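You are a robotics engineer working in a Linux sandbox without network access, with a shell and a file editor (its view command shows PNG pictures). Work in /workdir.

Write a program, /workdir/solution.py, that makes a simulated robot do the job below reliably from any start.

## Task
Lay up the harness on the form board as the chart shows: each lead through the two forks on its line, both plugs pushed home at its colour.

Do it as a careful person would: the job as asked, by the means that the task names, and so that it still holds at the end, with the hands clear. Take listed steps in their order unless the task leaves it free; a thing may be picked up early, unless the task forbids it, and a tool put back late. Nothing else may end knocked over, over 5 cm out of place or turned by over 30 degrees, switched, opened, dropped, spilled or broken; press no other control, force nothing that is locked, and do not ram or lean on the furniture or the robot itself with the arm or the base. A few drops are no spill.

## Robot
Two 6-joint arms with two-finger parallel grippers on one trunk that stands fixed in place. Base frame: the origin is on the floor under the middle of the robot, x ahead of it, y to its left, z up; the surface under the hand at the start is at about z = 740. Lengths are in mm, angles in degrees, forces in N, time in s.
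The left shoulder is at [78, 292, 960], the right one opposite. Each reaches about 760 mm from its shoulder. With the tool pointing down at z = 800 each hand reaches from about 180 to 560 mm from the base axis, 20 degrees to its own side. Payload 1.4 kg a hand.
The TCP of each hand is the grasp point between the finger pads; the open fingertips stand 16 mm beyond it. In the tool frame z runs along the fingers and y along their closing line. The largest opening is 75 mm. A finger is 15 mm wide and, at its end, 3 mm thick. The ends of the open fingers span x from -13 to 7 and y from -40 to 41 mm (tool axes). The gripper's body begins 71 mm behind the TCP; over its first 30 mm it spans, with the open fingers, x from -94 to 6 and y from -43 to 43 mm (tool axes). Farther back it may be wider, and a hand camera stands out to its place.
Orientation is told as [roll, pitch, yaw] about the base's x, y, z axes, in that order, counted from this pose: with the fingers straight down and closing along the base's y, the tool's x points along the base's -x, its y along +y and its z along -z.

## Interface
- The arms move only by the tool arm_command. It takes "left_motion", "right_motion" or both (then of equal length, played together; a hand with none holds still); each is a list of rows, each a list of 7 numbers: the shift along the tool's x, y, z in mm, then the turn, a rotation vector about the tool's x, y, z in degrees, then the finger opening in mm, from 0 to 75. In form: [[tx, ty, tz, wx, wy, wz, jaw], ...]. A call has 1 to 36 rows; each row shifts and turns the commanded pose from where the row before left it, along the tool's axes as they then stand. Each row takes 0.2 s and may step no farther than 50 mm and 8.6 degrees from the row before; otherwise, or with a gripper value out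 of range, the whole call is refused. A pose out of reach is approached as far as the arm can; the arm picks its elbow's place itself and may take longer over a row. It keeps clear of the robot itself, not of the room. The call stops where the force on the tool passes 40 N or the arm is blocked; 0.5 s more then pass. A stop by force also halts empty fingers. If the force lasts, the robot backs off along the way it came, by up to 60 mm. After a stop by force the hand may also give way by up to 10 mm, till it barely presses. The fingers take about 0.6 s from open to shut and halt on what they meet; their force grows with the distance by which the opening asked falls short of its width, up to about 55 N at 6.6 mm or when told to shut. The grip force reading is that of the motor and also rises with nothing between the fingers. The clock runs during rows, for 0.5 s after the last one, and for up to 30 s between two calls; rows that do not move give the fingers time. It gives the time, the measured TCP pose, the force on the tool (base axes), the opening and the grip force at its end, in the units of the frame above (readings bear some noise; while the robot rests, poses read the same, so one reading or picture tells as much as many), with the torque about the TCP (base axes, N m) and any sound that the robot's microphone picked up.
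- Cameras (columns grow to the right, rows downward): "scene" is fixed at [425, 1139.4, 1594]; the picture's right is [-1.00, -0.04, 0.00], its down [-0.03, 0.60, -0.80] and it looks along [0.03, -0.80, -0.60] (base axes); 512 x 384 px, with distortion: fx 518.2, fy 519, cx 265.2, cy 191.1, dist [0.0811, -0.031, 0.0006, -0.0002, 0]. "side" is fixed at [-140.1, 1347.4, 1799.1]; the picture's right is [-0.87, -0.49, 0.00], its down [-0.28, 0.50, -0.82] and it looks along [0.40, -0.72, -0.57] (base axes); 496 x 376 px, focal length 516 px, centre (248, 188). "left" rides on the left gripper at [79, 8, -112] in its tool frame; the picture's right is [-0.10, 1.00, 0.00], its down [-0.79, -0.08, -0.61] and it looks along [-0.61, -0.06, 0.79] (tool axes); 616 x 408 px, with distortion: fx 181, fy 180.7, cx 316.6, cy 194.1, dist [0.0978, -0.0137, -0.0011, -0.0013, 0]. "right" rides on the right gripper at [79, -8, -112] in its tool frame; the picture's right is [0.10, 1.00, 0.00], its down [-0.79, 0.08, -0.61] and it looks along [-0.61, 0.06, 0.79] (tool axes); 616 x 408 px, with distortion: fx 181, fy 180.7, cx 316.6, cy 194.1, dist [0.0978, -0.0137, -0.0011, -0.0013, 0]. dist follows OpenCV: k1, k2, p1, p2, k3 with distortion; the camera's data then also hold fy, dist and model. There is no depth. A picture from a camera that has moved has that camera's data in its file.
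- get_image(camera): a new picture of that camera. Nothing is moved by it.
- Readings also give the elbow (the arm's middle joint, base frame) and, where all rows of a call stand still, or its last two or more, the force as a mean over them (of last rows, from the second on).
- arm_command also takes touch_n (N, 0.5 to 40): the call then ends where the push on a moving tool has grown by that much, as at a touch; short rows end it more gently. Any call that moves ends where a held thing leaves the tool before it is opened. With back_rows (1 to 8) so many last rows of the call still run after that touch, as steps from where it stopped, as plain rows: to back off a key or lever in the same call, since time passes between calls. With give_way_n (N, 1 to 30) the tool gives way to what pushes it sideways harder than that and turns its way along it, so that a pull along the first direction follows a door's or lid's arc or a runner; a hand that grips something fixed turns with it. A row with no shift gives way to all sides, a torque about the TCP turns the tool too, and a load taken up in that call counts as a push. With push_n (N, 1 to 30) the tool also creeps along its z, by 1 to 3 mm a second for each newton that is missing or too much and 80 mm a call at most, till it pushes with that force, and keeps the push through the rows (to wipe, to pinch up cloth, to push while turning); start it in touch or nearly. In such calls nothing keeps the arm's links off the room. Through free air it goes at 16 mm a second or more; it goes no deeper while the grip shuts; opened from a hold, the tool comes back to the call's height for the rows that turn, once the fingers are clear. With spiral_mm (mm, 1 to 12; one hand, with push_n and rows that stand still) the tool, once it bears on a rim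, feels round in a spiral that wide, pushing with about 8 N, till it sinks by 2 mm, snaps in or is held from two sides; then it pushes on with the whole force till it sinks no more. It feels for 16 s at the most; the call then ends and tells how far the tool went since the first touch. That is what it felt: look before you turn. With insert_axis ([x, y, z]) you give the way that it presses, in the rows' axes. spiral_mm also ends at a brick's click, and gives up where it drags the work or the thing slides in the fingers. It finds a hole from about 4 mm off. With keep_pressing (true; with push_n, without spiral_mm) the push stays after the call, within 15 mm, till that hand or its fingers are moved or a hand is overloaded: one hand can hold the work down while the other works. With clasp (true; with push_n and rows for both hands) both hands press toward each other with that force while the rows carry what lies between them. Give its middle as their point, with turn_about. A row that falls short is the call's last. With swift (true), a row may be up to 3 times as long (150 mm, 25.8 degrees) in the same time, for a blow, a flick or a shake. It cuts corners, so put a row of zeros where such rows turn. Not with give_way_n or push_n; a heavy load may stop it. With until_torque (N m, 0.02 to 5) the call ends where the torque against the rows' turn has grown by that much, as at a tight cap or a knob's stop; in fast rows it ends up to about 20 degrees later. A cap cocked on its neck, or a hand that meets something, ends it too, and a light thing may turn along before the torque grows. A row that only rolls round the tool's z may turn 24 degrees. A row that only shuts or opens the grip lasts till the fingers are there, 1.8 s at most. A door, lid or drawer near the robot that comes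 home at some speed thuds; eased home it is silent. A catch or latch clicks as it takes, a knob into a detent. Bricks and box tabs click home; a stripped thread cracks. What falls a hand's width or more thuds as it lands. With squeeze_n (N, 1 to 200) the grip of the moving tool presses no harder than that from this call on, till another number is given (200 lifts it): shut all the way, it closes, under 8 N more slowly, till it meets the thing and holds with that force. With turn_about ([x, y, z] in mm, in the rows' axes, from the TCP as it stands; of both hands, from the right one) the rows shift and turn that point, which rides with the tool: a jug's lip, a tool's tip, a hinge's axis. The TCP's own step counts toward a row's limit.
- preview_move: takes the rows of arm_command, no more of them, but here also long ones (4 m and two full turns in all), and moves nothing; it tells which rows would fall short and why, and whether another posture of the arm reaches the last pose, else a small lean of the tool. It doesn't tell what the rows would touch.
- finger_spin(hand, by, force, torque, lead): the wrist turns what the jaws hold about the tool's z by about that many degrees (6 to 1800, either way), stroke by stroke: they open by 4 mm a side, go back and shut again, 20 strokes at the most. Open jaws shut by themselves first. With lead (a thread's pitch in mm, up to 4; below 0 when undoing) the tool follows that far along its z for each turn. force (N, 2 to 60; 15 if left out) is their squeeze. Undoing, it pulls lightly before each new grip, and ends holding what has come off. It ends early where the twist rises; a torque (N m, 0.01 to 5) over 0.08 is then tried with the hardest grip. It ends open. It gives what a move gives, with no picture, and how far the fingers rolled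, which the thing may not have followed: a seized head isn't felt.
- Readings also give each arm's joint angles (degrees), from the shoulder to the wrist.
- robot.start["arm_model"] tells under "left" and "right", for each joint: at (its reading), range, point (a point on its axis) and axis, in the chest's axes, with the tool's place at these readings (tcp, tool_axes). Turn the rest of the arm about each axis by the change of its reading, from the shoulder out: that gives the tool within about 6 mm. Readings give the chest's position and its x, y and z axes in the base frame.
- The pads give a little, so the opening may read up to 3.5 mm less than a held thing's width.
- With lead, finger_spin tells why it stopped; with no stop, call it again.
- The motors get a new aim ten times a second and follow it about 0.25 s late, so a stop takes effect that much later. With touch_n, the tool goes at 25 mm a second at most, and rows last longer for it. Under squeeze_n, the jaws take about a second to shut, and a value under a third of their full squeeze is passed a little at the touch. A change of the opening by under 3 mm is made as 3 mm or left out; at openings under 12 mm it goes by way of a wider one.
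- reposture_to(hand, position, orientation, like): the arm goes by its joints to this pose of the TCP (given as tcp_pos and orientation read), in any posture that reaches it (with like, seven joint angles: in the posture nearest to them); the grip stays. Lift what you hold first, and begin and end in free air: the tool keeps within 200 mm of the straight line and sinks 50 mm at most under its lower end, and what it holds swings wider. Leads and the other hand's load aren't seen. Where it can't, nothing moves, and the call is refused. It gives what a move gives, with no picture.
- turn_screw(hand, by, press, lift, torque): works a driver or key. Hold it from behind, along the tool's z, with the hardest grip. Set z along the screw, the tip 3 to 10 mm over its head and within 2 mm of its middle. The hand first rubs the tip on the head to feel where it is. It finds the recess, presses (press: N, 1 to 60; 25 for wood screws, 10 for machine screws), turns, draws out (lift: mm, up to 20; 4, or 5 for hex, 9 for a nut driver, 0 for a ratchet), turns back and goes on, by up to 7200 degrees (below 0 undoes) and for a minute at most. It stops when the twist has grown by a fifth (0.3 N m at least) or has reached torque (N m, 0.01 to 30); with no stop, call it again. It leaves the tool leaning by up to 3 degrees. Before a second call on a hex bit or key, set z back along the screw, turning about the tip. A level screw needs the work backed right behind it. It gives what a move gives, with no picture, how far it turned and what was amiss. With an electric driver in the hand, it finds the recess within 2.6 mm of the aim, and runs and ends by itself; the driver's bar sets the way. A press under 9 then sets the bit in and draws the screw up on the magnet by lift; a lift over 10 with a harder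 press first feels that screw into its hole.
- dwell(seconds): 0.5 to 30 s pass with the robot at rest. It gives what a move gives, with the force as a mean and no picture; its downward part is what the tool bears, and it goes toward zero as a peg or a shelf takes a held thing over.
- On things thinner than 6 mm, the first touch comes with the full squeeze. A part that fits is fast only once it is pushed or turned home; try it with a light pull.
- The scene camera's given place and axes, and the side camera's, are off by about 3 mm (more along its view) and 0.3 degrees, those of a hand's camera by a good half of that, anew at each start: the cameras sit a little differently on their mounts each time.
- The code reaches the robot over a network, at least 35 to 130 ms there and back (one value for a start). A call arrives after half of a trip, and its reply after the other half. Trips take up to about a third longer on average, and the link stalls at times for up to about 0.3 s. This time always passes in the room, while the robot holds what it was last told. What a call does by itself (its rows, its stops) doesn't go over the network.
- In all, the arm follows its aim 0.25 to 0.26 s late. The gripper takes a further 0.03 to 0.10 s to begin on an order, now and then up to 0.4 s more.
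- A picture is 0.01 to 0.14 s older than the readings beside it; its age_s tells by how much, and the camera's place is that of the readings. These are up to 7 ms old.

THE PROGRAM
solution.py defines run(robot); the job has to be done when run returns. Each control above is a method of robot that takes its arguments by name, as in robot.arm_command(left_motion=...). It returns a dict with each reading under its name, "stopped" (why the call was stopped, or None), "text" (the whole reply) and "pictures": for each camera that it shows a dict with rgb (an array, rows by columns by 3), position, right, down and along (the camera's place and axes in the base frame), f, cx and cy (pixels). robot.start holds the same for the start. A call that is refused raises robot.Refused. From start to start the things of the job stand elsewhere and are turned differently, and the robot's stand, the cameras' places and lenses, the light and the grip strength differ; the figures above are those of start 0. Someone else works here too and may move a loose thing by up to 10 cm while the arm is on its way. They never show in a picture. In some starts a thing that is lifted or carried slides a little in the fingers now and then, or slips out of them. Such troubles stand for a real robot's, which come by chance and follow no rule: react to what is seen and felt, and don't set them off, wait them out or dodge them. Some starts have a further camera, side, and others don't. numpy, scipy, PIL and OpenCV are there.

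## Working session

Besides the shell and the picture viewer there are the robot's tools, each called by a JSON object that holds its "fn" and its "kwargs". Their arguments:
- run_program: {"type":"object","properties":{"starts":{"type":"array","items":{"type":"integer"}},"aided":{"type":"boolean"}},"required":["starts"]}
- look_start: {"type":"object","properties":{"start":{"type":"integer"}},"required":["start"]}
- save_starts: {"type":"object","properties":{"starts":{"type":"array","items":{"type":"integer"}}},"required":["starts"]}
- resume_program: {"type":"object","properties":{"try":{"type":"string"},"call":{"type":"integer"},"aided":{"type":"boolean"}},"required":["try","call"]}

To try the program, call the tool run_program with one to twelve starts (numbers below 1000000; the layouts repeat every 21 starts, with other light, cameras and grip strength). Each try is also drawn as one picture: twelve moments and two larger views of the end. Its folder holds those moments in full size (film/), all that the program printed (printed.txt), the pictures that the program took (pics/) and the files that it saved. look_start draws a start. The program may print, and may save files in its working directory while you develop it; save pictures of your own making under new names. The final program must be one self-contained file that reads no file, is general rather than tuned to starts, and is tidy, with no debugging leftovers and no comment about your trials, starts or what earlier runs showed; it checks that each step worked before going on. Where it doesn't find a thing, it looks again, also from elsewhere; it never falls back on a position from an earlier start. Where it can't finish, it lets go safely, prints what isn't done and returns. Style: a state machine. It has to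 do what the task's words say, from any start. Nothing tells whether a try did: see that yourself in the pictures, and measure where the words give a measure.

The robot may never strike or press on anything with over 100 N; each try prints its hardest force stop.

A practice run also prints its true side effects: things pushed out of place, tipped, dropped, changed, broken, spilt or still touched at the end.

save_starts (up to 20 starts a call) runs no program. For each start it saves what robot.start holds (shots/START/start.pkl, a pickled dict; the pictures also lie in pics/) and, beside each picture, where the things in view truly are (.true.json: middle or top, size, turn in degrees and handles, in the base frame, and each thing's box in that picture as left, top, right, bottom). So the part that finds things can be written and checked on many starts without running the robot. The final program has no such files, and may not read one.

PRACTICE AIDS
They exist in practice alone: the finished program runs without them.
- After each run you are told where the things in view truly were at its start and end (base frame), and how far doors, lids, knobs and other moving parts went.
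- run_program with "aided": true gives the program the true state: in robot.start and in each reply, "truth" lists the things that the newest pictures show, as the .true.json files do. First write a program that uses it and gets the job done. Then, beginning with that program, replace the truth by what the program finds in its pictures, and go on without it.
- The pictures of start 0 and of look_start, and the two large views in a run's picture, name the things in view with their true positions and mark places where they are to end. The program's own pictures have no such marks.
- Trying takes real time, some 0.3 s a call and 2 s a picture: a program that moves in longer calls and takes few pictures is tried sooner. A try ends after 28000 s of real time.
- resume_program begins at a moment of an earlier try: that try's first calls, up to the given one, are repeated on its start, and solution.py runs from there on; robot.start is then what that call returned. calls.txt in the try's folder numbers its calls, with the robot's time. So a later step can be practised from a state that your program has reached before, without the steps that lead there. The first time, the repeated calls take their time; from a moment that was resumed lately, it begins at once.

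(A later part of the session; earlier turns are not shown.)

```bash
cd /workdir; cat src/c_*.py
```

```text
# ---------------------------------------------------------------- pictures

def sample(image, points):
    """Bilinear values of an image at pixel positions of any shape (..., 2)."""
    flat = np.asarray(points, np.float32).reshape(-1, 2)
    count = len(flat)
    grid = np.resize(flat, (count // 1000 + 1, 1000, 2)) if count else np.zeros((1, 1, 2), np.float32)
    values = cv2.remap(image, grid, None, cv2.INTER_LINEAR, borderMode=cv2.BORDER_REPLICATE)
    return values.reshape(-1, *image.shape[2:])[:count].reshape(*np.shape(points)[:-1], *image.shape[2:])


def best_peaks(response, offsets, floor, spread):
    """For each row the strongest peak near offset 0: its offset, and whether there is one."""
    mid, before, after = response[:, 1:-1], response[:, :-2], response[:, 2:]
    worth = np.where((mid >= before) & (mid > after) & (mid > np.reshape(floor, (-1, 1))), mid, 0)
    worth = worth * np.exp(-0.5 * (offsets[1:-1] / spread) ** 2)
    i, rows = worth.argmax(1), np.arange(len(worth))
    b, m, a = before[rows, i], mid[rows, i], after[rows, i]
    fine = 0.5 * (b - a) / np.minimum(b - 2 * m + a, -1e-9)
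    return offsets[i + 1] + np.clip(fine, -1, 1) * (offsets[1] - offsets[0]), worth[rows, i] > 0


def robust_step(residuals, state, centre, weights, scale):
    """One Gauss-Newton step on residuals(state), drawn towards centre; gives the new state and its covariance."""
    r = residuals(state)
    jac = np.stack([(residuals(state + 0.01 * e) - r) / 0.01 for e in np.eye(len(state))], 1)
    w = 4 / (1 + (r / scale) ** 2) ** 2
    covariance = np.linalg.inv(jac.T @ (jac * w[:, None]) + np.diag(weights))
    return state - covariance @ (jac.T @ (w * r) + weights * (state - centre)), covariance


class View:
    """A picture with its camera. The camera's pose (x right, y down, z along) is refined against the board."""

    def __init__(self, picture, white=None):
        u, _, vt = np.linalg.svd(np.array([picture["right"], picture["down"], picture["along"]], float).T)
        self.camera = pose(picture["position"], u @ vt)
        self.focal = np.array([picture["f"], picture.get("fy", picture["f"])], float)
        self.centre = np.array([picture["cx"], picture["cy"]], float)
        self.dist = np.asarray(picture.get("dist", np.zeros(5)), float)
        rgb = np.asarray(picture["rgb"], np.float32)
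        self.size = np.array(rgb.shape[1::-1])
        if white is None:
            least = rgb.min(2)
            white = np.median(rgb[least >= np.percentile(least, 97)], 0)
        self.white = white
        self.raw, self.rgb = rgb, rgb / np.asarray(white, np.float32)
        r, g, b = self.rgb.transpose(2, 0, 1)
        self.maps = {"red": np.maximum(0, r - g - 0.25 * np.maximum(g - b, 0)) / 0.6,
                     "green": np.maximum(0, g - r - 0.4 * np.maximum(b - g, 0)) / 0.35,
                     "blue": np.maximum(0, b - g - 0.08) / 0.4,
                     "yellow": np.maximum(0, np.minimum(r, g) - b) / 0.65,
                     "white": self.rgb.min(2), "grey": self.rgb.mean(2)}
        self.blocked, self.fingers = np.zeros(rgb.shape[:2], bool), np.zeros(rgb.shape[:2], np.float32)
        self.purities = {}

    def purity(self, colour):
        """From 0 to 1, how surely each pixel has a lead's colour, be it lit or shaded."""
        if colour not in self.purities:
            r, g, b = self.rgb.transpose(2, 0, 1)
            lead, low, high = {"red": (r - np.maximum(g, b) - 2 * np.maximum(g - b - 0.05, 0), 0.2, 0.45),
                               "green": (g - np.maximum(r, b), 0.1, 0.3),
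                               "blue": (b - np.maximum(r, g), 0.27, 0.42),
                               "yellow": (np.minimum(r, g) - b - np.abs(r - 1.1 * g), 0.15, 0.4)}[colour]
            self.purities[colour] = np.clip((lead / (self.rgb.max(2) + 0.06) - low) / (high - low), 0, 1)
        return self.purities[colour]

    def project(self, points, camera=None):
        camera = self.camera if camera is None else camera
        q = (np.asarray(points, float) - camera[:3, 3]) @ camera[:3, :3]
        depth = np.maximum(q[..., 2], 1e-3)
        x, y = np.clip(q[..., 0] / depth, -3, 3), np.clip(q[..., 1] / depth, -3, 3)
        k1, k2, p1, p2, k3 = self.dist
        r2 = x * x + y * y
        radial = 1 + r2 * (k1 + r2 * (k2 + r2 * k3))
        uv = np.stack([x * radial + 2 * p1 * x * y + p2 * (r2 + 2 * x * x),
                       y * radial + p1 * (r2 + 2 * y * y) + 2 * p2 * x * y], -1) * self.focal + self.centre
        corner = np.sum((self.size / 2 / self.focal) ** 2)
        return np.where(((q[..., 2] < 5) | (r2 > 1.2 * corner))[..., None], -1e3, uv)

    def rays(self, pixels):
        matrix = np.array([[self.focal[0], 0, self.centre[0]], [0, self.focal[1], self.centre[1]], [0, 0, 1]])
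        xy = cv2.undistortPoints(np.asarray(pixels, float).reshape(-1, 1, 2), matrix, self.dist)[:, 0]
        return np.c_[xy, np.ones(len(xy))] @ self.camera[:3, :3].T

    def open_at(self, pixels, border=3):
        """Whether pixels lie in the picture and clear of the robot."""
        inside = np.all((pixels > border) & (pixels < self.size - 1 - border), -1)
        u, v = np.moveaxis(np.clip(np.round(pixels), 0, self.size - 1).astype(int), -1, 0)
        return inside & ~self.blocked[v, u]

    def block_gripper(self):
        """Marks the hand's own dark fingers and body in a hand camera's picture."""
        zone = np.zeros(self.blocked.shape, np.uint8)
        outline = np.array([(-62, -32), (62, -32), (168, 70), (100, 215), (-100, 215), (-168, 70)])
        cv2.fillPoly(zone, [np.round(outline * self.focal / 181 + self.centre).astype(np.int32)], 1)
        smooth = cv2.blur(self.rgb, (3, 3))
        dark = (smooth.max(2) < 0.36) & (np.ptp(smooth, axis=2) < 0.06)
        self.fingers = cv2.morphologyEx(zone & dark, cv2.MORPH_OPEN, np.ones((3, 3), np.uint8)).astype(np.float32)
        self.blocked = cv2.dilate(self.fingers.astype(np.uint8), np.ones((5, 5), np.uint8)) > 0

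    # ---- the board

    def match_board(self, camera, span):
        """Looks across each visible mark for its line or edge. The camera is given in the board's frame."""
        uv = self.project(MARK_POINT, camera)
        along = unit(self.project(MARK_POINT + MARK_ALONG, camera) - uv)
        normal = along[:, ::-1] * (-1, 1)
        scale = np.sum((self.project(MARK_POINT + MARK_SIDE, camera) - uv) * normal, 1)
        normal, scale = normal * np.sign(scale)[:, None], np.abs(scale)
        sight = camera[:3, 3] - MARK_POINT
        use = self.open_at(uv) & (scale > 0.12) & (scale < 20)
        use &= ~ray_hits_boxes(MARK_POINT, sight, HOUSINGS + [[1.0], [-1.0]], 1)
        use &= ~((MARK_KIND == "hole") & ((sight[:, 1] * MARK_POINT[:, 1] > 0) | (scale < 0.7)))
        use &= ~((MARK_KIND == "foot") & (scale < 0.6))
        index = np.flatnonzero(use)
        offsets = np.arange(-span - 4, span + 4.01, 0.5)
        points = uv[index, None] + offsets[:, None] * normal[index, None]
        profiles = np.zeros(points.shape[:2], np.float32)
        for colour in set(MARK_COLOUR[index]):
            rows = MARK_COLOUR[index] == colour
            profiles[rows] = sample(self.maps[colour], points[rows])
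        is_line = MARK_KIND[index] == "line"
        inner = offsets[7:-7]
        sigma = np.where(is_line, np.clip(1.3 * scale[index], 0.75, 3), 1.0)[:, None, None]
        s = (offsets[None, None] - inner[None, :, None]) / sigma
        kernel = np.where(is_line[:, None, None], 0.2 * (1 - s * s), 0.5 * s) * np.exp(-0.5 * s * s) / sigma
        response = np.einsum("nij,nj->ni", kernel - kernel.mean(2, keepdims=True), profiles)
        floor = np.where(is_line, 0.035, np.where(np.isin(MARK_KIND[index], ("hole", "foot")), 0.1, 0.22))
        found, ok = best_peaks(response, inner, floor, 0.8 * span)
        return index[ok], (uv[index] + found[:, None] * normal[index])[ok], normal[index][ok], len(index)

    def coarse_turn(self, frame, mount, extent):
        """The turn of the camera's carrier that lays the board's coloured marks best on their colours."""
        coloured = np.isin(MARK_COLOUR, COLOURS)
        points = (MARK_POINT + 3 * MARK_SIDE * (MARK_KIND == "label")[:, None])[coloured]
        layer = np.array([COLOURS.index(c) for c in MARK_COLOUR[coloured]])
        distance = np.stack([cv2.distanceTransform((self.maps[c] < 0.35).astype(np.uint8), cv2.DIST_L2, 3)
                             for c in COLOURS])
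        best = np.zeros(3)
        for stride, count in ((2.0, int(np.ceil(extent / 2))), (1.0, 1)):
            near = np.exp(-0.5 * (np.minimum(distance, 99) / (2.5 * stride)) ** 2)
            scores = []
            for cell in itertools.product(range(-count, count + 1), repeat=3):
                angles = best + stride * np.array(cell)
                uv = self.project(points, nudged(frame, np.r_[0, 0, 0, angles]) @ mount)
                seen = self.open_at(uv, 0)
                u, v = np.round(uv[seen]).astype(int).T
                scores.append((near[layer[seen], v, u].sum() + 0.5 * np.sum(~seen) - 0.05 * angles @ angles, *angles))
            best = np.array(max(scores)[1:])
        return best

    def fit_board(self, frame, mount, spread, start=np.zeros(6), spans=(9, 7, 5, 3, 2.5, 2.5)):
        """Refines frame (in the board's frame), which carries the camera at mount.

        Gives the step found, its covariance, and the counts of marks that fit and that should show."""
        state, weights = np.array(start, float), 1 / np.asarray(spread, float) ** 2
        covariance, fitting, shown = np.diag(1 / weights), 0, 0
        for span in spans:
            index, found, normal, shown = self.match_board(nudged(frame, state) @ mount, span)
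            if len(index) < 12:
                return state, covariance, 0, shown

            def residuals(x):
                return np.sum((self.project(MARK_POINT[index], nudged(frame, x) @ mount) - found) * normal, 1)

            for _ in range(3):
                state, covariance = robust_step(residuals, state, 0, weights, span / 2.5)
            fitting = int(np.sum(np.abs(residuals(state)) < 0.7))
        return state, covariance, fitting, shown

    # ---- plugs

    def plug_edges(self, plug, board):
        """Points (plug frame) on the plug's visible edges, their pixels, normals there, and which are creases.

        A normal points out of the outline, or across a crease towards the shaded face."""
        eye, up = apply(inv(plug), self.camera[:3, 3]), plug[2, :3]
        tip = NOSE_TIP + TIP_HALF[1] * np.sign(eye[2]) * Z
        edges = [(tip + t * X, X, Y, 0 * Y, 0, True) for t in np.linspace(-TIP_HALF[0], TIP_HALF[0], 8)]
        for (low, high), rounding, ways in zip(PLUG_BOXES, (BODY_ROUNDING, NOSE_ROUNDING), ((0, 1, 2), (1,))):
            middle, half = (low + high) / 2, (high - low) / 2
            for k, si, sj in itertools.product(ways, (-1, 1), (-1, 1)):
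                ni, nj, way = si * np.eye(3)[k - 1], sj * np.eye(3)[k - 2], np.eye(3)[k]
                edge = middle + (ni + nj) * half
                facings = np.array([ni, nj]) @ unit(eye - edge)
                inner = facings.min() > 0.2 and abs((ni - nj) @ up) > 0.5
                if inner or facings[0] * facings[1] < 0:
                    outward = (ni - nj) * np.sign((nj - ni) @ up) if inner else ni + nj
                    edges += [(edge + t * way, way, outward, ni + nj, rounding, inner)
                              for t in np.linspace(1.5 - half[k], half[k] - 1.5, int(half[k] * 0.7) + 1)]
        points, along, outward, corner, rounding, crease = map(np.array, zip(*edges))
        across = unit(np.cross(along, eye - points))
        across *= np.sign(np.sum(across * outward, 1))[:, None]
        free = ~ray_hits_boxes(points + 1.5 * unit(eye - points), eye - points, PLUG_BOXES)
        for gap in (0.5, 2.0):
            free &= crease | ~ray_hits_boxes(eye, points + gap * across - eye, PLUG_BOXES)
        points = points + rounding[:, None] * np.where(crease[:, None], -0.3 * corner, across - corner)
        on_board = apply(inv(board) @ plug, points)
        free &= ~ray_hits_boxes(on_board, apply(inv(board), self.camera[:3, 3]) - on_board, HOUSINGS + [[-1.5], [1.5]], 1)
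        uv = self.project(apply(plug, points))
        normal = unit(self.project(apply(plug, points + along)) - uv)[:, ::-1] * (-1, 1)
        normal *= np.sign(np.sum((self.project(apply(plug, points + across)) - uv) * normal, 1))[:, None]
        free &= np.all((uv > 3) & (uv < self.size - 4), 1)
        for side in (-1.5, 1.5):
            free &= sample(self.fingers, uv + side * normal) < 0.5 + (side > 0)
        return points[free], uv[free], normal[free], crease[free]

    def match_plug(self, plug, board, colour, span):
        """Looks across the plug's outline for the edge of its colour, and across its creases for a step of shade."""
        points, uv, normal, crease = self.plug_edges(plug, board)
        uv = uv + 0.7 * normal * ~crease[:, None]
        offsets = np.arange(-span - 3, span + 3.01, 0.5)
        lines = uv[:, None] + offsets[:, None] * normal[:, None]
        pure = sample(self.purity(colour), lines)
        s = offsets[None] - offsets[5:-5, None]
        falling = (-0.5 * s * np.exp(-0.5 * s * s)).T
        shading = np.log(sample(self.rgb, lines).max(2) + 0.1) @ (-s * np.exp(-s * s)).T
        shading *= pure @ np.abs(falling) > np.where(points[:, 1:2] < NOSE_TIP[1], 1.3, 0.7)
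        response = np.where(crease[:, None], 3 * shading, pure @ falling)
        found, ok = best_peaks(response, offsets[5:-5], 0.35, 0.8 * span)
        edge = uv + found[:, None] * normal
        close = np.arange(-2.5, 2.51, 0.25)
        for _ in range(3):
            colours = sample(self.rgb, edge[:, None] + close[:, None] * normal[:, None])
            own, other = colours[:, :3].mean(1), colours[:, -3:].mean(1)
            share = np.einsum("nij,nj->ni", colours - other[:, None], own - other) / (norm(own - other)[:, None] ** 2 + 1e-6)
            edge += (np.clip((np.clip(share, -0.1, 1.1).mean(1) - 0.5) * 5.25, -1, 1) * ~crease)[:, None] * normal
        ok &= ~crease | (span < 5)
        return points[ok], edge[ok], normal[ok], ~crease[ok], np.sum(~crease)

    def fit_plug(self, board, colour, guess, spread, pivot=np.zeros(3), spans=(8, 6, 4, 3, 2.5, 2.5)):
        """Refines a plug's pose by its edges, within spread along and about its own axes through pivot.

        Gives the pose and the share of the outline that fits."""
        def moved(x):
            return guess @ nudged(pose(pivot), x[:6]) @ pose(-pivot)

        state, weights, share = np.zeros(7), 1 / np.r_[spread, 0.6] ** 2, 0.0
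        for span in spans:
            points, found, normal, outline, shown = self.match_plug(moved(state), board, colour, span)
            if np.sum(outline) < 8:
                return guess, 0.0

            def residuals(x):
                return np.sum((self.project(apply(moved(x), points)) - found) * normal, 1) + x[6] * outline

            for _ in range(3):
                state, _ = robust_step(residuals, state, 0, weights, span / 2.2)
            share = np.sum(np.abs(residuals(state)[outline]) < 0.8) / max(shown, 20)
        return moved(state), share


def fingertips(views, mount, opening):
    """The point between the open fingers' tips (tool frame), or None unless both have shown against the board."""
    brightest, view, pixels, zoom = np.max([v.maps["grey"] for v in views], 0), views[0], [], 4
    window = np.stack(np.meshgrid(np.arange(-12 * zoom, 12 * zoom), np.arange(-8 * zoom, 12 * zoom)), -1) / zoom
    for side in (-1, 1):
        grid = view.project([FINGER_EDGE, side * (opening / 2 + 1.5), FINGERTIP], mount) + window
        patch = sample(brightest, grid)
        ground = np.median(patch[:8 * zoom])
        finger = patch < (ground + patch.min()) / 2
        top = len(finger) - np.argmax(finger[::-1].sum(1) < 2 * zoom)
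        tip = finger[top:top + 3 * zoom]
        if ground < 0.6 or len(tip) < 3 * zoom or np.ptp(np.nonzero(tip)[1]) > 8 * zoom:
            return None
        pixels.append(grid[top:top + 3 * zoom][tip].mean(0))
    rays = view.rays(pixels) @ view.camera[:3, :3] @ mount[:3, :3].T
    lengths = np.linalg.lstsq(np.c_[-rays[0], rays[1]], (opening + 1.5) * Y, rcond=None)[0]
    return mount[:3, 3] + lengths @ rays / 2
```

```bash
cd /workdir; cat src/d_*.py src/e_*.py
```

```text
# ---------------------------------------------------------------- the arms

CAMERA_MOUNT = {"left": pose((79.2, 8.1, -112.3), turn((-28.46, -31.37, 91.75))),
                "right": pose((78.6, -8.0, -112.5), turn((-30.59, -27.72, 81.12)))}
# Where fingertips() puts the tips when a camera sits exactly on its mount.
TIPS_SEEN = np.array([6.5, 0.0, 9.0])
# N m for a radian, and the share of a joint's give that its motor doesn't read.
JOINT_STIFFNESS = np.array([73.0, 73.0, 73.0, 9.5, 9.5, 9.5])
JOINT_FLEX = np.array([0.1, 0.1, 0.1, 0.055, 0.055, 0.055])
# How far friction lets each joint trail its command, in degrees.
JOINT_PLAY = np.array([0.16, 0.75, 0.36, 0.25, 0.33, 0.25])


class PoseError:
    """Gaussian-process estimate of the step from a hand's read pose to its true one, learnt from board sightings."""

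    def __init__(self, chain):
        self.chain, self.sightings, self.weights = chain, [], None

    def describe(self, read, moment):
        q = self.chain.solve(read)[0]
        jac = self.chain.jacobian(q)
        basis = np.zeros((6, 21))
        basis[3:, :6] = 2.0 * jac[3:]
        basis[:, 6:12] = 0.3 * jac
        basis[:3, 12:15], basis[3:, 15:18] = 8.0 * np.eye(3), 0.4 * np.eye(3)
        basis[:3, 18:] = 1.5 * read[:3, :3]
        place = np.r_[read[:3, 3], 150 * read[:3, 0], 250 * read[:3, 2]]
        return basis, place, moment

    @staticmethod
    def kernel(first, second):
        (basis_a, place_a, time_a), (basis_b, place_b, time_b) = (map(np.array, zip(*s)) for s in (first, second))
        far = norm(place_a[:, None] - place_b[None])
        smooth = np.exp(-0.5 * (far / 250) ** 2)
        local = np.exp(-far / 60 - np.abs(time_a[:, None] - time_b[None]) / 12)
        return (basis_a.reshape(-1, 21) @ basis_b.reshape(-1, 21).T
                + np.kron(smooth, np.diag([4, 4, 4, 0.5, 0.5, 0.5])) + np.kron(local, np.diag([1, 1, 1, 0.1, 0.1, 0.1])))

    def add(self, read, moment, step, covariance):
        self.sightings.append((self.describe(read, moment), step, covariance))
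        if len(self.sightings) > 36:
            places = np.array([s[0][1] for s in self.sightings])
            gaps = norm(places[:, None] - places[None]) + 1e6 * np.tri(len(places))
            del self.sightings[int(gaps[:-6].min(1).argmin())]
        self.known = [s[0] for s in self.sightings]
        gram = self.kernel(self.known, self.known)
        for i, (_, _, noise) in enumerate(self.sightings):
            gram[6 * i:6 * i + 6, 6 * i:6 * i + 6] += noise + 1e-4 * np.eye(6)
        self.inverse = np.linalg.inv(gram)
        self.weights = self.inverse @ np.concatenate([s[1] for s in self.sightings])

    def predict(self, read, moment, with_spread=False):
        here = [self.describe(read, moment)]
        if self.weights is None:
            step, covariance = np.zeros(6), self.kernel(here, here)
        else:
            link = self.kernel(here, self.known)
            step = link @ self.weights
            covariance = self.kernel(here, here) - link @ self.inverse @ link.T if with_spread else None
        return (step, np.sqrt(np.abs(np.diag(covariance)))) if with_spread else step


class Arm:
    """One arm: what it reads, what it was last told, and where its tool truly is."""

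    def __init__(self, side, start):
        joints = start["arm_model"][side]["point"]
        base = np.array(start["chest position"]) + [joints[0][0], joints[0][1], joints[1][2]]
        self.side, self.mount, self.outward = side, CAMERA_MOUNT[side], Y if side == "left" else -Y
        self.chain = Chain(base, 1 if side == "right" else -1)
        self.error = PoseError(self.chain)
        self.take(start)
        self.command, self.jaw, self.adrift = self.read, WIDEST, True
        self.sag, self.sense = np.zeros(6), np.zeros(6)

    def take(self, reply):
        angles = Rotation.from_euler("xyz", reply[self.side + "_orientation"], degrees=True)
        self.read = pose(reply[self.side + "_tcp_pos"], angles.as_matrix() @ DOWN)
        self.q = np.delete(reply[self.side + "_joint angles"], 2)
        self.force = np.array(reply[self.side + "_contact_force"])  # trace
        self.width, self.time = reply[self.side + "_gripper_width"], reply["time"]

    @property
    def tool(self):
        return nudged(self.read, self.error.predict(self.read, self.time))

    def as_read(self, tool):
        """The pose that the arm reads when its tool truly stands at the given one."""
        return nudged(tool, -self.error.predict(tool, self.time))

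    @property
    def aim(self):
        """The commanded joint angles."""
        return self.chain.solve(self.command)[0]

    def command_for(self, angles):
        low, high = (JOINT_RANGE + [0.7, -0.7]).T
        return self.chain.forward(np.clip(angles, np.maximum(low, [-360, -360, FOREARM_ANGLE + 12, -360, 0, -360]), high))

    def path(self, start, goal, count):
        """Joint angles from one read pose to another: along a straight line, or directly where that is out of reach."""
        step, shares = step_between(start, goal), np.arange(1, count + 1) / count
        q0, q1 = self.chain.solve(start)[0], self.chain.solve(goal)[0]
        poses = [nudged(start, step * share) for share in shares]
        angles = [self.chain.solve(p)[0] for p in poses]
        if np.abs(np.diff([q0] + angles, axis=0)).max() < 20 and all(self.chain.margin(p) > 1 for p in poses):
            return angles
        return [q0 + (q1 - q0) * share for share in shares]

    def course(self, angles):
        """Commands that take the joints through rows of angles, each joint led by its sag and its play."""
        commands, before = [], self.q
        for q in angles:
            moving = np.abs(q - before) > 0.15
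            self.sense, before = np.where(moving, np.sign(q - before), self.sense), np.where(moving, q, before)
            commands.append(self.command_for(q + self.sag + JOINT_PLAY * self.sense))
        return commands

    def yield_to(self, force, point):
        """How far the soft joints give (degrees) when a point of the tool presses with a force."""
        lever = self.chain.jacobian(self.q, apply(self.read, point))[:3] / np.radians(1) / 1000
        return np.degrees(lever.T @ force / JOINT_STIFFNESS)

    def joint_step(self, step, point):
        """The change of the joints that moves a point of the tool by a small step; the sticky shoulder rests."""
        weights = np.array([1, 1, 1, 0.6, 0.6, 0.6])
        jac = self.chain.jacobian(self.q, apply(self.read, point)) * weights[:, None]
        return np.linalg.solve(jac.T @ jac + np.diag([0.02, 1e4, 0.05, 0.02, 0.02, 0.02]), jac.T @ (weights * step))


class Rig:
    """The robot's two arms and its cameras."""

    def __init__(self, robot):
        self.robot = robot
        self.arms = [Arm(side, robot.start) for side in ("left", "right")]
        self.board, self.snapped = None, False
        self.fixed = {name: None for name in ("scene", "side") if name in robot.start["pictures"]}

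    def play(self, paths):
        """Sends each arm its list of commanded poses; tells whether all rows ran.

        After a stop, the robot goes on from where it has come to rest."""
        length = max(len(p) for p in paths.values())
        stages = [{arm: arm.command for arm in paths}]
        for i in range(length):
            before = stages[-1]
            steps = {arm: step_between(before[arm], path[min(i, len(path) - 1)]) for arm, path in paths.items()}
            count = int(max(max(norm(s[:3]) / 48, norm(s[3:]) / 8.4) for s in steps.values())) + 1
            stages += [{arm: nudged(before[arm], steps[arm] * (k + 1) / count) for arm in paths} for k in range(count)]
        for first in range(1, len(stages), 36):
            motions = {}
            for arm in paths:
                rows = motions[arm.side + "_motion"] = []
                for stage in stages[first:first + 36]:
                    step = inv(arm.command) @ stage[arm]
                    rows.append([*step[:3, 3].tolist(), *turn_of(step[:3, :3]).tolist(), float(arm.jaw)])
                    arm.command = stage[arm]
            if not self.send(**motions):
                self.send(**{arm.side + "_motion": [[0, 0, 0, 0, 0, 0, float(arm.jaw)]] * 4 for arm in paths})
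                for arm in paths:
                    arm.command, arm.sag, arm.adrift = arm.read, np.zeros(6), True
                return False
        return True

    def send(self, **motions):
        reply = self.robot.arm_command(**motions)
        self.snapped |= "snap" in str(reply.get("heard"))
        for arm in self.arms:
            arm.take(reply)
        return not reply["stopped"] and "out of reach" not in reply["text"]

    def reposture(self, arm, angles):
        """Sends an arm by its joints to given angles. That also settles its command, which a stop leaves adrift."""
        command = arm.command_for(angles)
        orientation = Rotation.from_matrix(command[:3, :3] @ DOWN).as_euler("xyz", degrees=True)
        try:
            reply = self.robot.reposture_to(hand=arm.side, position=command[:3, 3].tolist(), orientation=orientation.tolist(),
                                            like=np.insert(angles, 2, 0).tolist())
        except self.robot.Refused as e:
            trace("refused", None, e)
            return
        arm.take(reply)
        arm.adrift = bool(reply["stopped"])
        arm.command, arm.sag = arm.read if arm.adrift else command, np.zeros(6)

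    def move(self, *stages, stride=30.0, touching=False):
        """Takes the tools through stages, each a true pose for one arm or both; in free air, notes how they sag."""
        arms = [arm for arm in self.arms if any(arm in stage for stage in stages)]
        for arm in arms:
            if arm.adrift and not touching:
                self.reposture(arm, arm.chain.solve(arm.read)[0])
        places = {arm: arm.read for arm in arms}
        angles = {arm: [arm.chain.solve(arm.read)[0]] * 2 for arm in arms}
        for stage in stages:
            goals = {**places, **{arm: arm.as_read(tool) for arm, tool in stage.items()}}
            steps = [step_between(places[arm], goals[arm]) for arm in arms]
            count = int(max(max(norm(s[:3]), 4.5 * norm(s[3:])) for s in steps) / stride) + 1
            for arm in arms:
                angles[arm] += arm.path(places[arm], goals[arm], count)
            places = goals
        paths = {}
        for arm in arms:
            rows = np.array(angles[arm] + 2 * angles[arm][-1:])
            paths[arm] = arm.course((rows[:-2] + 2 * rows[1:-1] + rows[2:]) / 4 if stride > 8 else rows[2:-1])
        done = self.play(paths)
        for arm in arms:
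            if done and not touching:
                arm.sag = np.clip((arm.sag + arm.aim - arm.q - JOINT_PLAY * arm.sense) / 2, -2, 2)
                trace("settle", None, f"{arm.side} sag {arm.sag}")
        return done

    def travel(self, arm, tool):
        """Brings an empty hand over the fittings to a pose."""
        def raised(t):
            return shifted(t, max(0, self.board[2, 3] + 100 - t[2, 3]) * Z)

        near = norm((tool - arm.tool)[:2, 3]) < 25
        stages = [{arm: tool}] if near else [{arm: raised(arm.tool)}, {arm: raised(tool)}, {arm: tool}]
        return self.move(*stages, stride=20 if near else 40)

    def shift_joints(self, arm, *changes):
        """Turns the joints by small angles in turn, taking up the play of those that change their way."""
        aim, commands = arm.aim, []
        for change in changes:
            sense = np.where(np.abs(change) > 0.07, np.sign(change), arm.sense)
            change, arm.sense = change + 0.85 * JOINT_PLAY * (sense - arm.sense), sense
            rows = max(2, int(np.abs(change).max() / 3) + 1)
            commands += [arm.command_for(aim + change * min(1, (i + 1) / rows)) for i in range(rows + 1)]
            aim = aim + change
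        return self.play({arm: commands})

    def set_jaws(self, openings, rows=4):
        for arm, opening in openings.items():
            arm.jaw = opening
        return self.play({arm: [arm.command] * rows for arm in openings})

    def picture(self, camera):
        return View(self.robot.get_image(camera=camera)["pictures"][camera])

    def overview(self, name):
        """A picture from a fixed camera, placed as the board has shown it to stand."""
        view = self.picture(name)
        if self.fixed[name] is not None:
            view.camera = self.fixed[name]
        return view

    def shoot(self, arm):
        """A picture from a hand at rest, with the pose and the time that the arm read then."""
        for _ in range(4):
            view, before = self.picture(arm.side), arm.read
            view.read = arm.read = view.camera @ inv(CAMERA_MOUNT[arm.side])
            if norm((arm.read - before)[:3, 3]) < 1.5:
                break
            trace("moving", None, (arm.read - before)[:3, 3])
        view.time = arm.time
        view.block_gripper()
        return view

    def place(self, arm, view, loaded=False):
        """Sets a hand's picture right by the board, where that shows; an unloaded arm learns its error from it."""
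        step, spread = arm.error.predict(view.read, view.time, True)
        spread = 2 * spread + [1, 1, 1, 0.3, 0.3, 0.3]
        if loaded:
            flex = arm.chain.jacobian(arm.q) @ (JOINT_FLEX * (arm.q - arm.aim))
            step, spread = step + flex, spread + 0.3 * np.abs(flex)
        frame = inv(self.board) @ nudged(view.read, step)

        def starts():
            if spread[3:].max() < 2.5:
                yield np.zeros(6)
            yield np.r_[0, 0, 0, view.coarse_turn(frame, arm.mount, np.clip(1.5 * spread[3:].max(), 2, 8))]
            yield from (np.r_[shift, 0, 0, 0] for shift in (5 * Y, -5 * Y, 5 * X, -5 * X))

        fits = []
        for start in starts():
            fits.append(view.fit_board(frame, arm.mount, spread, start))
            if fits[-1][2] > 0.7 * fits[-1][3]:
                break
        state, covariance, fitting, shown = max(fits, key=lambda fit: fit[2] - 0.3 * fit[3])
        view.placed = fitting >= 25 and fitting > 0.5 * shown
        view.doubt = np.sqrt(covariance[2, 2]) if view.placed else spread[2] / 2
        view.counts = fitting, shown  # trace
        view.tool = self.board @ nudged(frame, state) if view.placed else nudged(view.read, step)
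        if view.placed and not loaded:
            arm.error.add(view.read, view.time, step_between(view.read, view.tool), covariance)
        view.camera = view.tool @ arm.mount
        return view

    def look(self, arm, loaded=False):
        return self.place(arm, self.shoot(arm), loaded)

    def park(self, *arms):
        """Takes empty hands out of the way, each to its own side."""
        for arm in arms:
            tool = pose(np.array([400, 0, 930]) + 300 * arm.outward, turn(-90 * arm.outward[1] * Z) @ DOWN)
            if not (self.travel(arm, tool) or self.travel(arm, tool)):
                self.reposture(arm, arm.chain.solve(tool)[0])


# ---------------------------------------------------------------- grips, reach and clearance

BOOT_WIDTH, FORK_HEIGHT, FORK_HALF_GAP = 7.0, 55.0, 11.5
OBSTACLES = np.vstack([HOUSINGS, [[(-BOARD_HALF[0], -BOARD_HALF[1], -40), (BOARD_HALF[0], BOARD_HALF[1], 0)]],
                       [[(x - 21, y - 5, 0), (x + 21, y + 5, FORK_HEIGHT)] for x, y in FORKS]])


def hand_spheres(opening):
    """Centres (tool frame) and radii that outline the fingers, the gripper's body, its camera and its motor."""
    spheres = []
    for z in (16, 11, 5, -3, -12, -22, -33, -44, -55, -66):
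        thickness = np.interp(-z, (-16, 12, 41, 66), (3, 8.5, 21, 28))
        for x, y in itertools.product(np.linspace(z - 22, FINGER_EDGE, 2 + (16 - z) // 12), (1, 0, -1)):
            spheres.append((x, y * (opening / 2 + thickness), z, 0))
    spheres += [(x, y, -79, 8) for x in np.linspace(-86, -2, 6) for y in np.linspace(-37, 37, 5)]
    spheres += [(86, 0, -120, 38), (35, 0, -135, 25), (-44, 0, -125, 42)]
    spheres = np.array(spheres, float)
    return spheres[:, :3], spheres[:, 3]


HAND_CENTRES, HAND_RADII = hand_spheres(14)


def boot_grip(roll, tilt):
    """The tool's pose in the plug's frame: fingers shut on the round boot, their straight edge behind the body."""
    lean = np.radians([abs(roll), tilt])
    rotation = turn(roll * Y) @ turn(-tilt * X) @ np.array([[0, 1, 0], [1, 0, 0], [0, 0, -1.0]])
    beyond = (BODY_HALF[2] - 1 - (BOOT_WIDTH / 2 + 3) * np.sin(lean[0])) / np.cos(lean[0]) - 6 * abs(np.sin(lean[1]))
    edge = np.array([0, -BODY_HALF[1] - (BODY_HALF[2] if tilt > 0 else beyond) * abs(np.tan(lean[1])), 0])
    return pose(edge - rotation @ [FINGER_EDGE, 0, FINGERTIP - max(beyond, 3.5)], rotation)


def clearance(chain, board, tool):
    """How far the hand and wrist keep from the board's fittings and the table; the fingertips may come closer."""
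    joints = chain.frames(chain.solve(tool)[0])[0]
    centres = apply(inv(board), np.vstack([apply(tool, HAND_CENTRES), joints[3:5], (joints[2] + 2 * joints[3]) / 3]))
    gaps = np.maximum(OBSTACLES[:, 0] - centres[:, None], centres[:, None] - OBSTACLES[:, 1])
    distance = norm(np.maximum(gaps, 0)) + np.minimum(gaps.max(2), 0)
    lying = centres[:, 2] + BOARD_THICKNESS
    tips = np.r_[HAND_CENTRES[:, 2] > 0, False, False, False]
    on_board = gaps[:, len(HOUSINGS), :2].max(1) < -4
    distance[tips & on_board, len(HOUSINGS)] += 8
    lying[tips] += 8
    return float(np.min(np.minimum(distance.min(1), lying) - np.r_[HAND_RADII, 50, 45, 40]))


def room(arm, board, tool):
    """How comfortably an arm stands at a pose: below 0 where it can't reach or would touch something."""
    reach = arm.chain.margin(arm.as_read(tool)) - 3
    return reach if reach < 0 else min(reach, 4 * (clearance(arm.chain, board, tool) - 1.5))


def plan_grip(arm, board, plug, stops=()):
    """The easiest grip on a lying plug that also serves at the stops (plug poses): its cost and the grip, or None."""
    best, plug = None, shifted(plug, (board[2, 3] + rest_height(apply(inv(board), plug[:3, 3])) + BODY_HALF[2] - plug[2, 3]) * Z)
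    rolls, tilts = range(-65, 66, 5), (0, 10, -10) if stops else range(-30, 31, 10)
    if stops:
        serving = [abs(r) for r in rolls if all(room(arm, board, stop @ boot_grip(r, 0)) > 6 for stop in stops)]
        rolls = [r for r in rolls if abs(r) <= max(20, min(serving, default=40))]
    for cost, roll, tilt in sorted((abs(r) + max(0, abs(r) - 30) + 1.5 * abs(t), r, t) for r in rolls for t in tilts):
        if best and cost >= best[0]:
            break
        grip, rooms = boot_grip(roll, tilt), []
        for place in (plug, shifted(plug, 50 * Z), *stops):
            rooms.append(room(arm, board, place @ grip))
            if rooms[-1] < 0:
                break
        cost += 1.5 * max(0, 10 - min(rooms)) + 1.5 * max(0, 18 - min(rooms[2:], default=18))
        if min(rooms) >= 0 and (not best or cost < best[0]):
            best = cost, grip
    return best


def leanings(arm, point):
    """Tool poses at a point, with the camera to the outside: upright first, then pointing ever more away from the shoulder."""
    way = point - arm.chain.base
    heading = turn(np.degrees(np.arctan2(way[1], way[0])) * Z)
    return [pose(point, heading @ turn(-lean * Y) @ turn(-90 * arm.outward[1] * Z) @ DOWN) for lean in range(0, 140, 5)]


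def reaching(arm, point):
    """The most upright pose that brings a tool to a point with ease."""
    return max(leanings(arm, point), key=lambda tool: min(arm.chain.margin(tool), 14))


def fingering(arm, board, point):
    """The most upright pose that sets the fingertips on a point, clear of the fittings; None where there is none."""
    tool = max((tool @ pose(-FINGERTIP * Z) for tool in leanings(arm, point)), key=lambda tool: min(room(arm, board, tool), 6))
    return tool if room(arm, board, tool) > -1 else None


def within_reach(arm, point):
    """The point itself, or the nearest one at its height that the arm reaches."""
    for share in np.arange(1, 0.3, -0.025):
        nearer = point + (arm.chain.base - point) * (1 - share, 1 - share, 0)
        if arm.chain.margin(reaching(arm, nearer)) > 9:
            break
    return nearer


def facing(position, way):
    """A level plug's pose with its nose pointing that way."""
    return pose(position, turn(np.degrees(np.arctan2(-way[0], way[1])) * Z))


def socket_poses(colour):
    """Poses (board frame) of a lead's two plugs when they are home."""
    a, _, b, _ = LINES[colour]
    return (facing([a[0], a[1] - BODY_HALF[1], HOLE_HEIGHT], Y), facing([b[0], b[1] + BODY_HALF[1], HOLE_HEIGHT], -Y))


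def laying_poses(colour):
    """Poses (board frame) of a lead's plugs that let it sag into both its forks."""
    first, second = (np.r_[FORKS[i], 0] for i in (0, LINES[colour][1]))
    inward = 4 * np.sign(second[0]) * X
    way = unit(second - first - 2 * inward)
    a = first + inward - 95 * way
    return facing(a + 42 * Z, -way), facing(a + (LEAD_LENGTH[colour] - 10) * way + 52 * Z, way)
```

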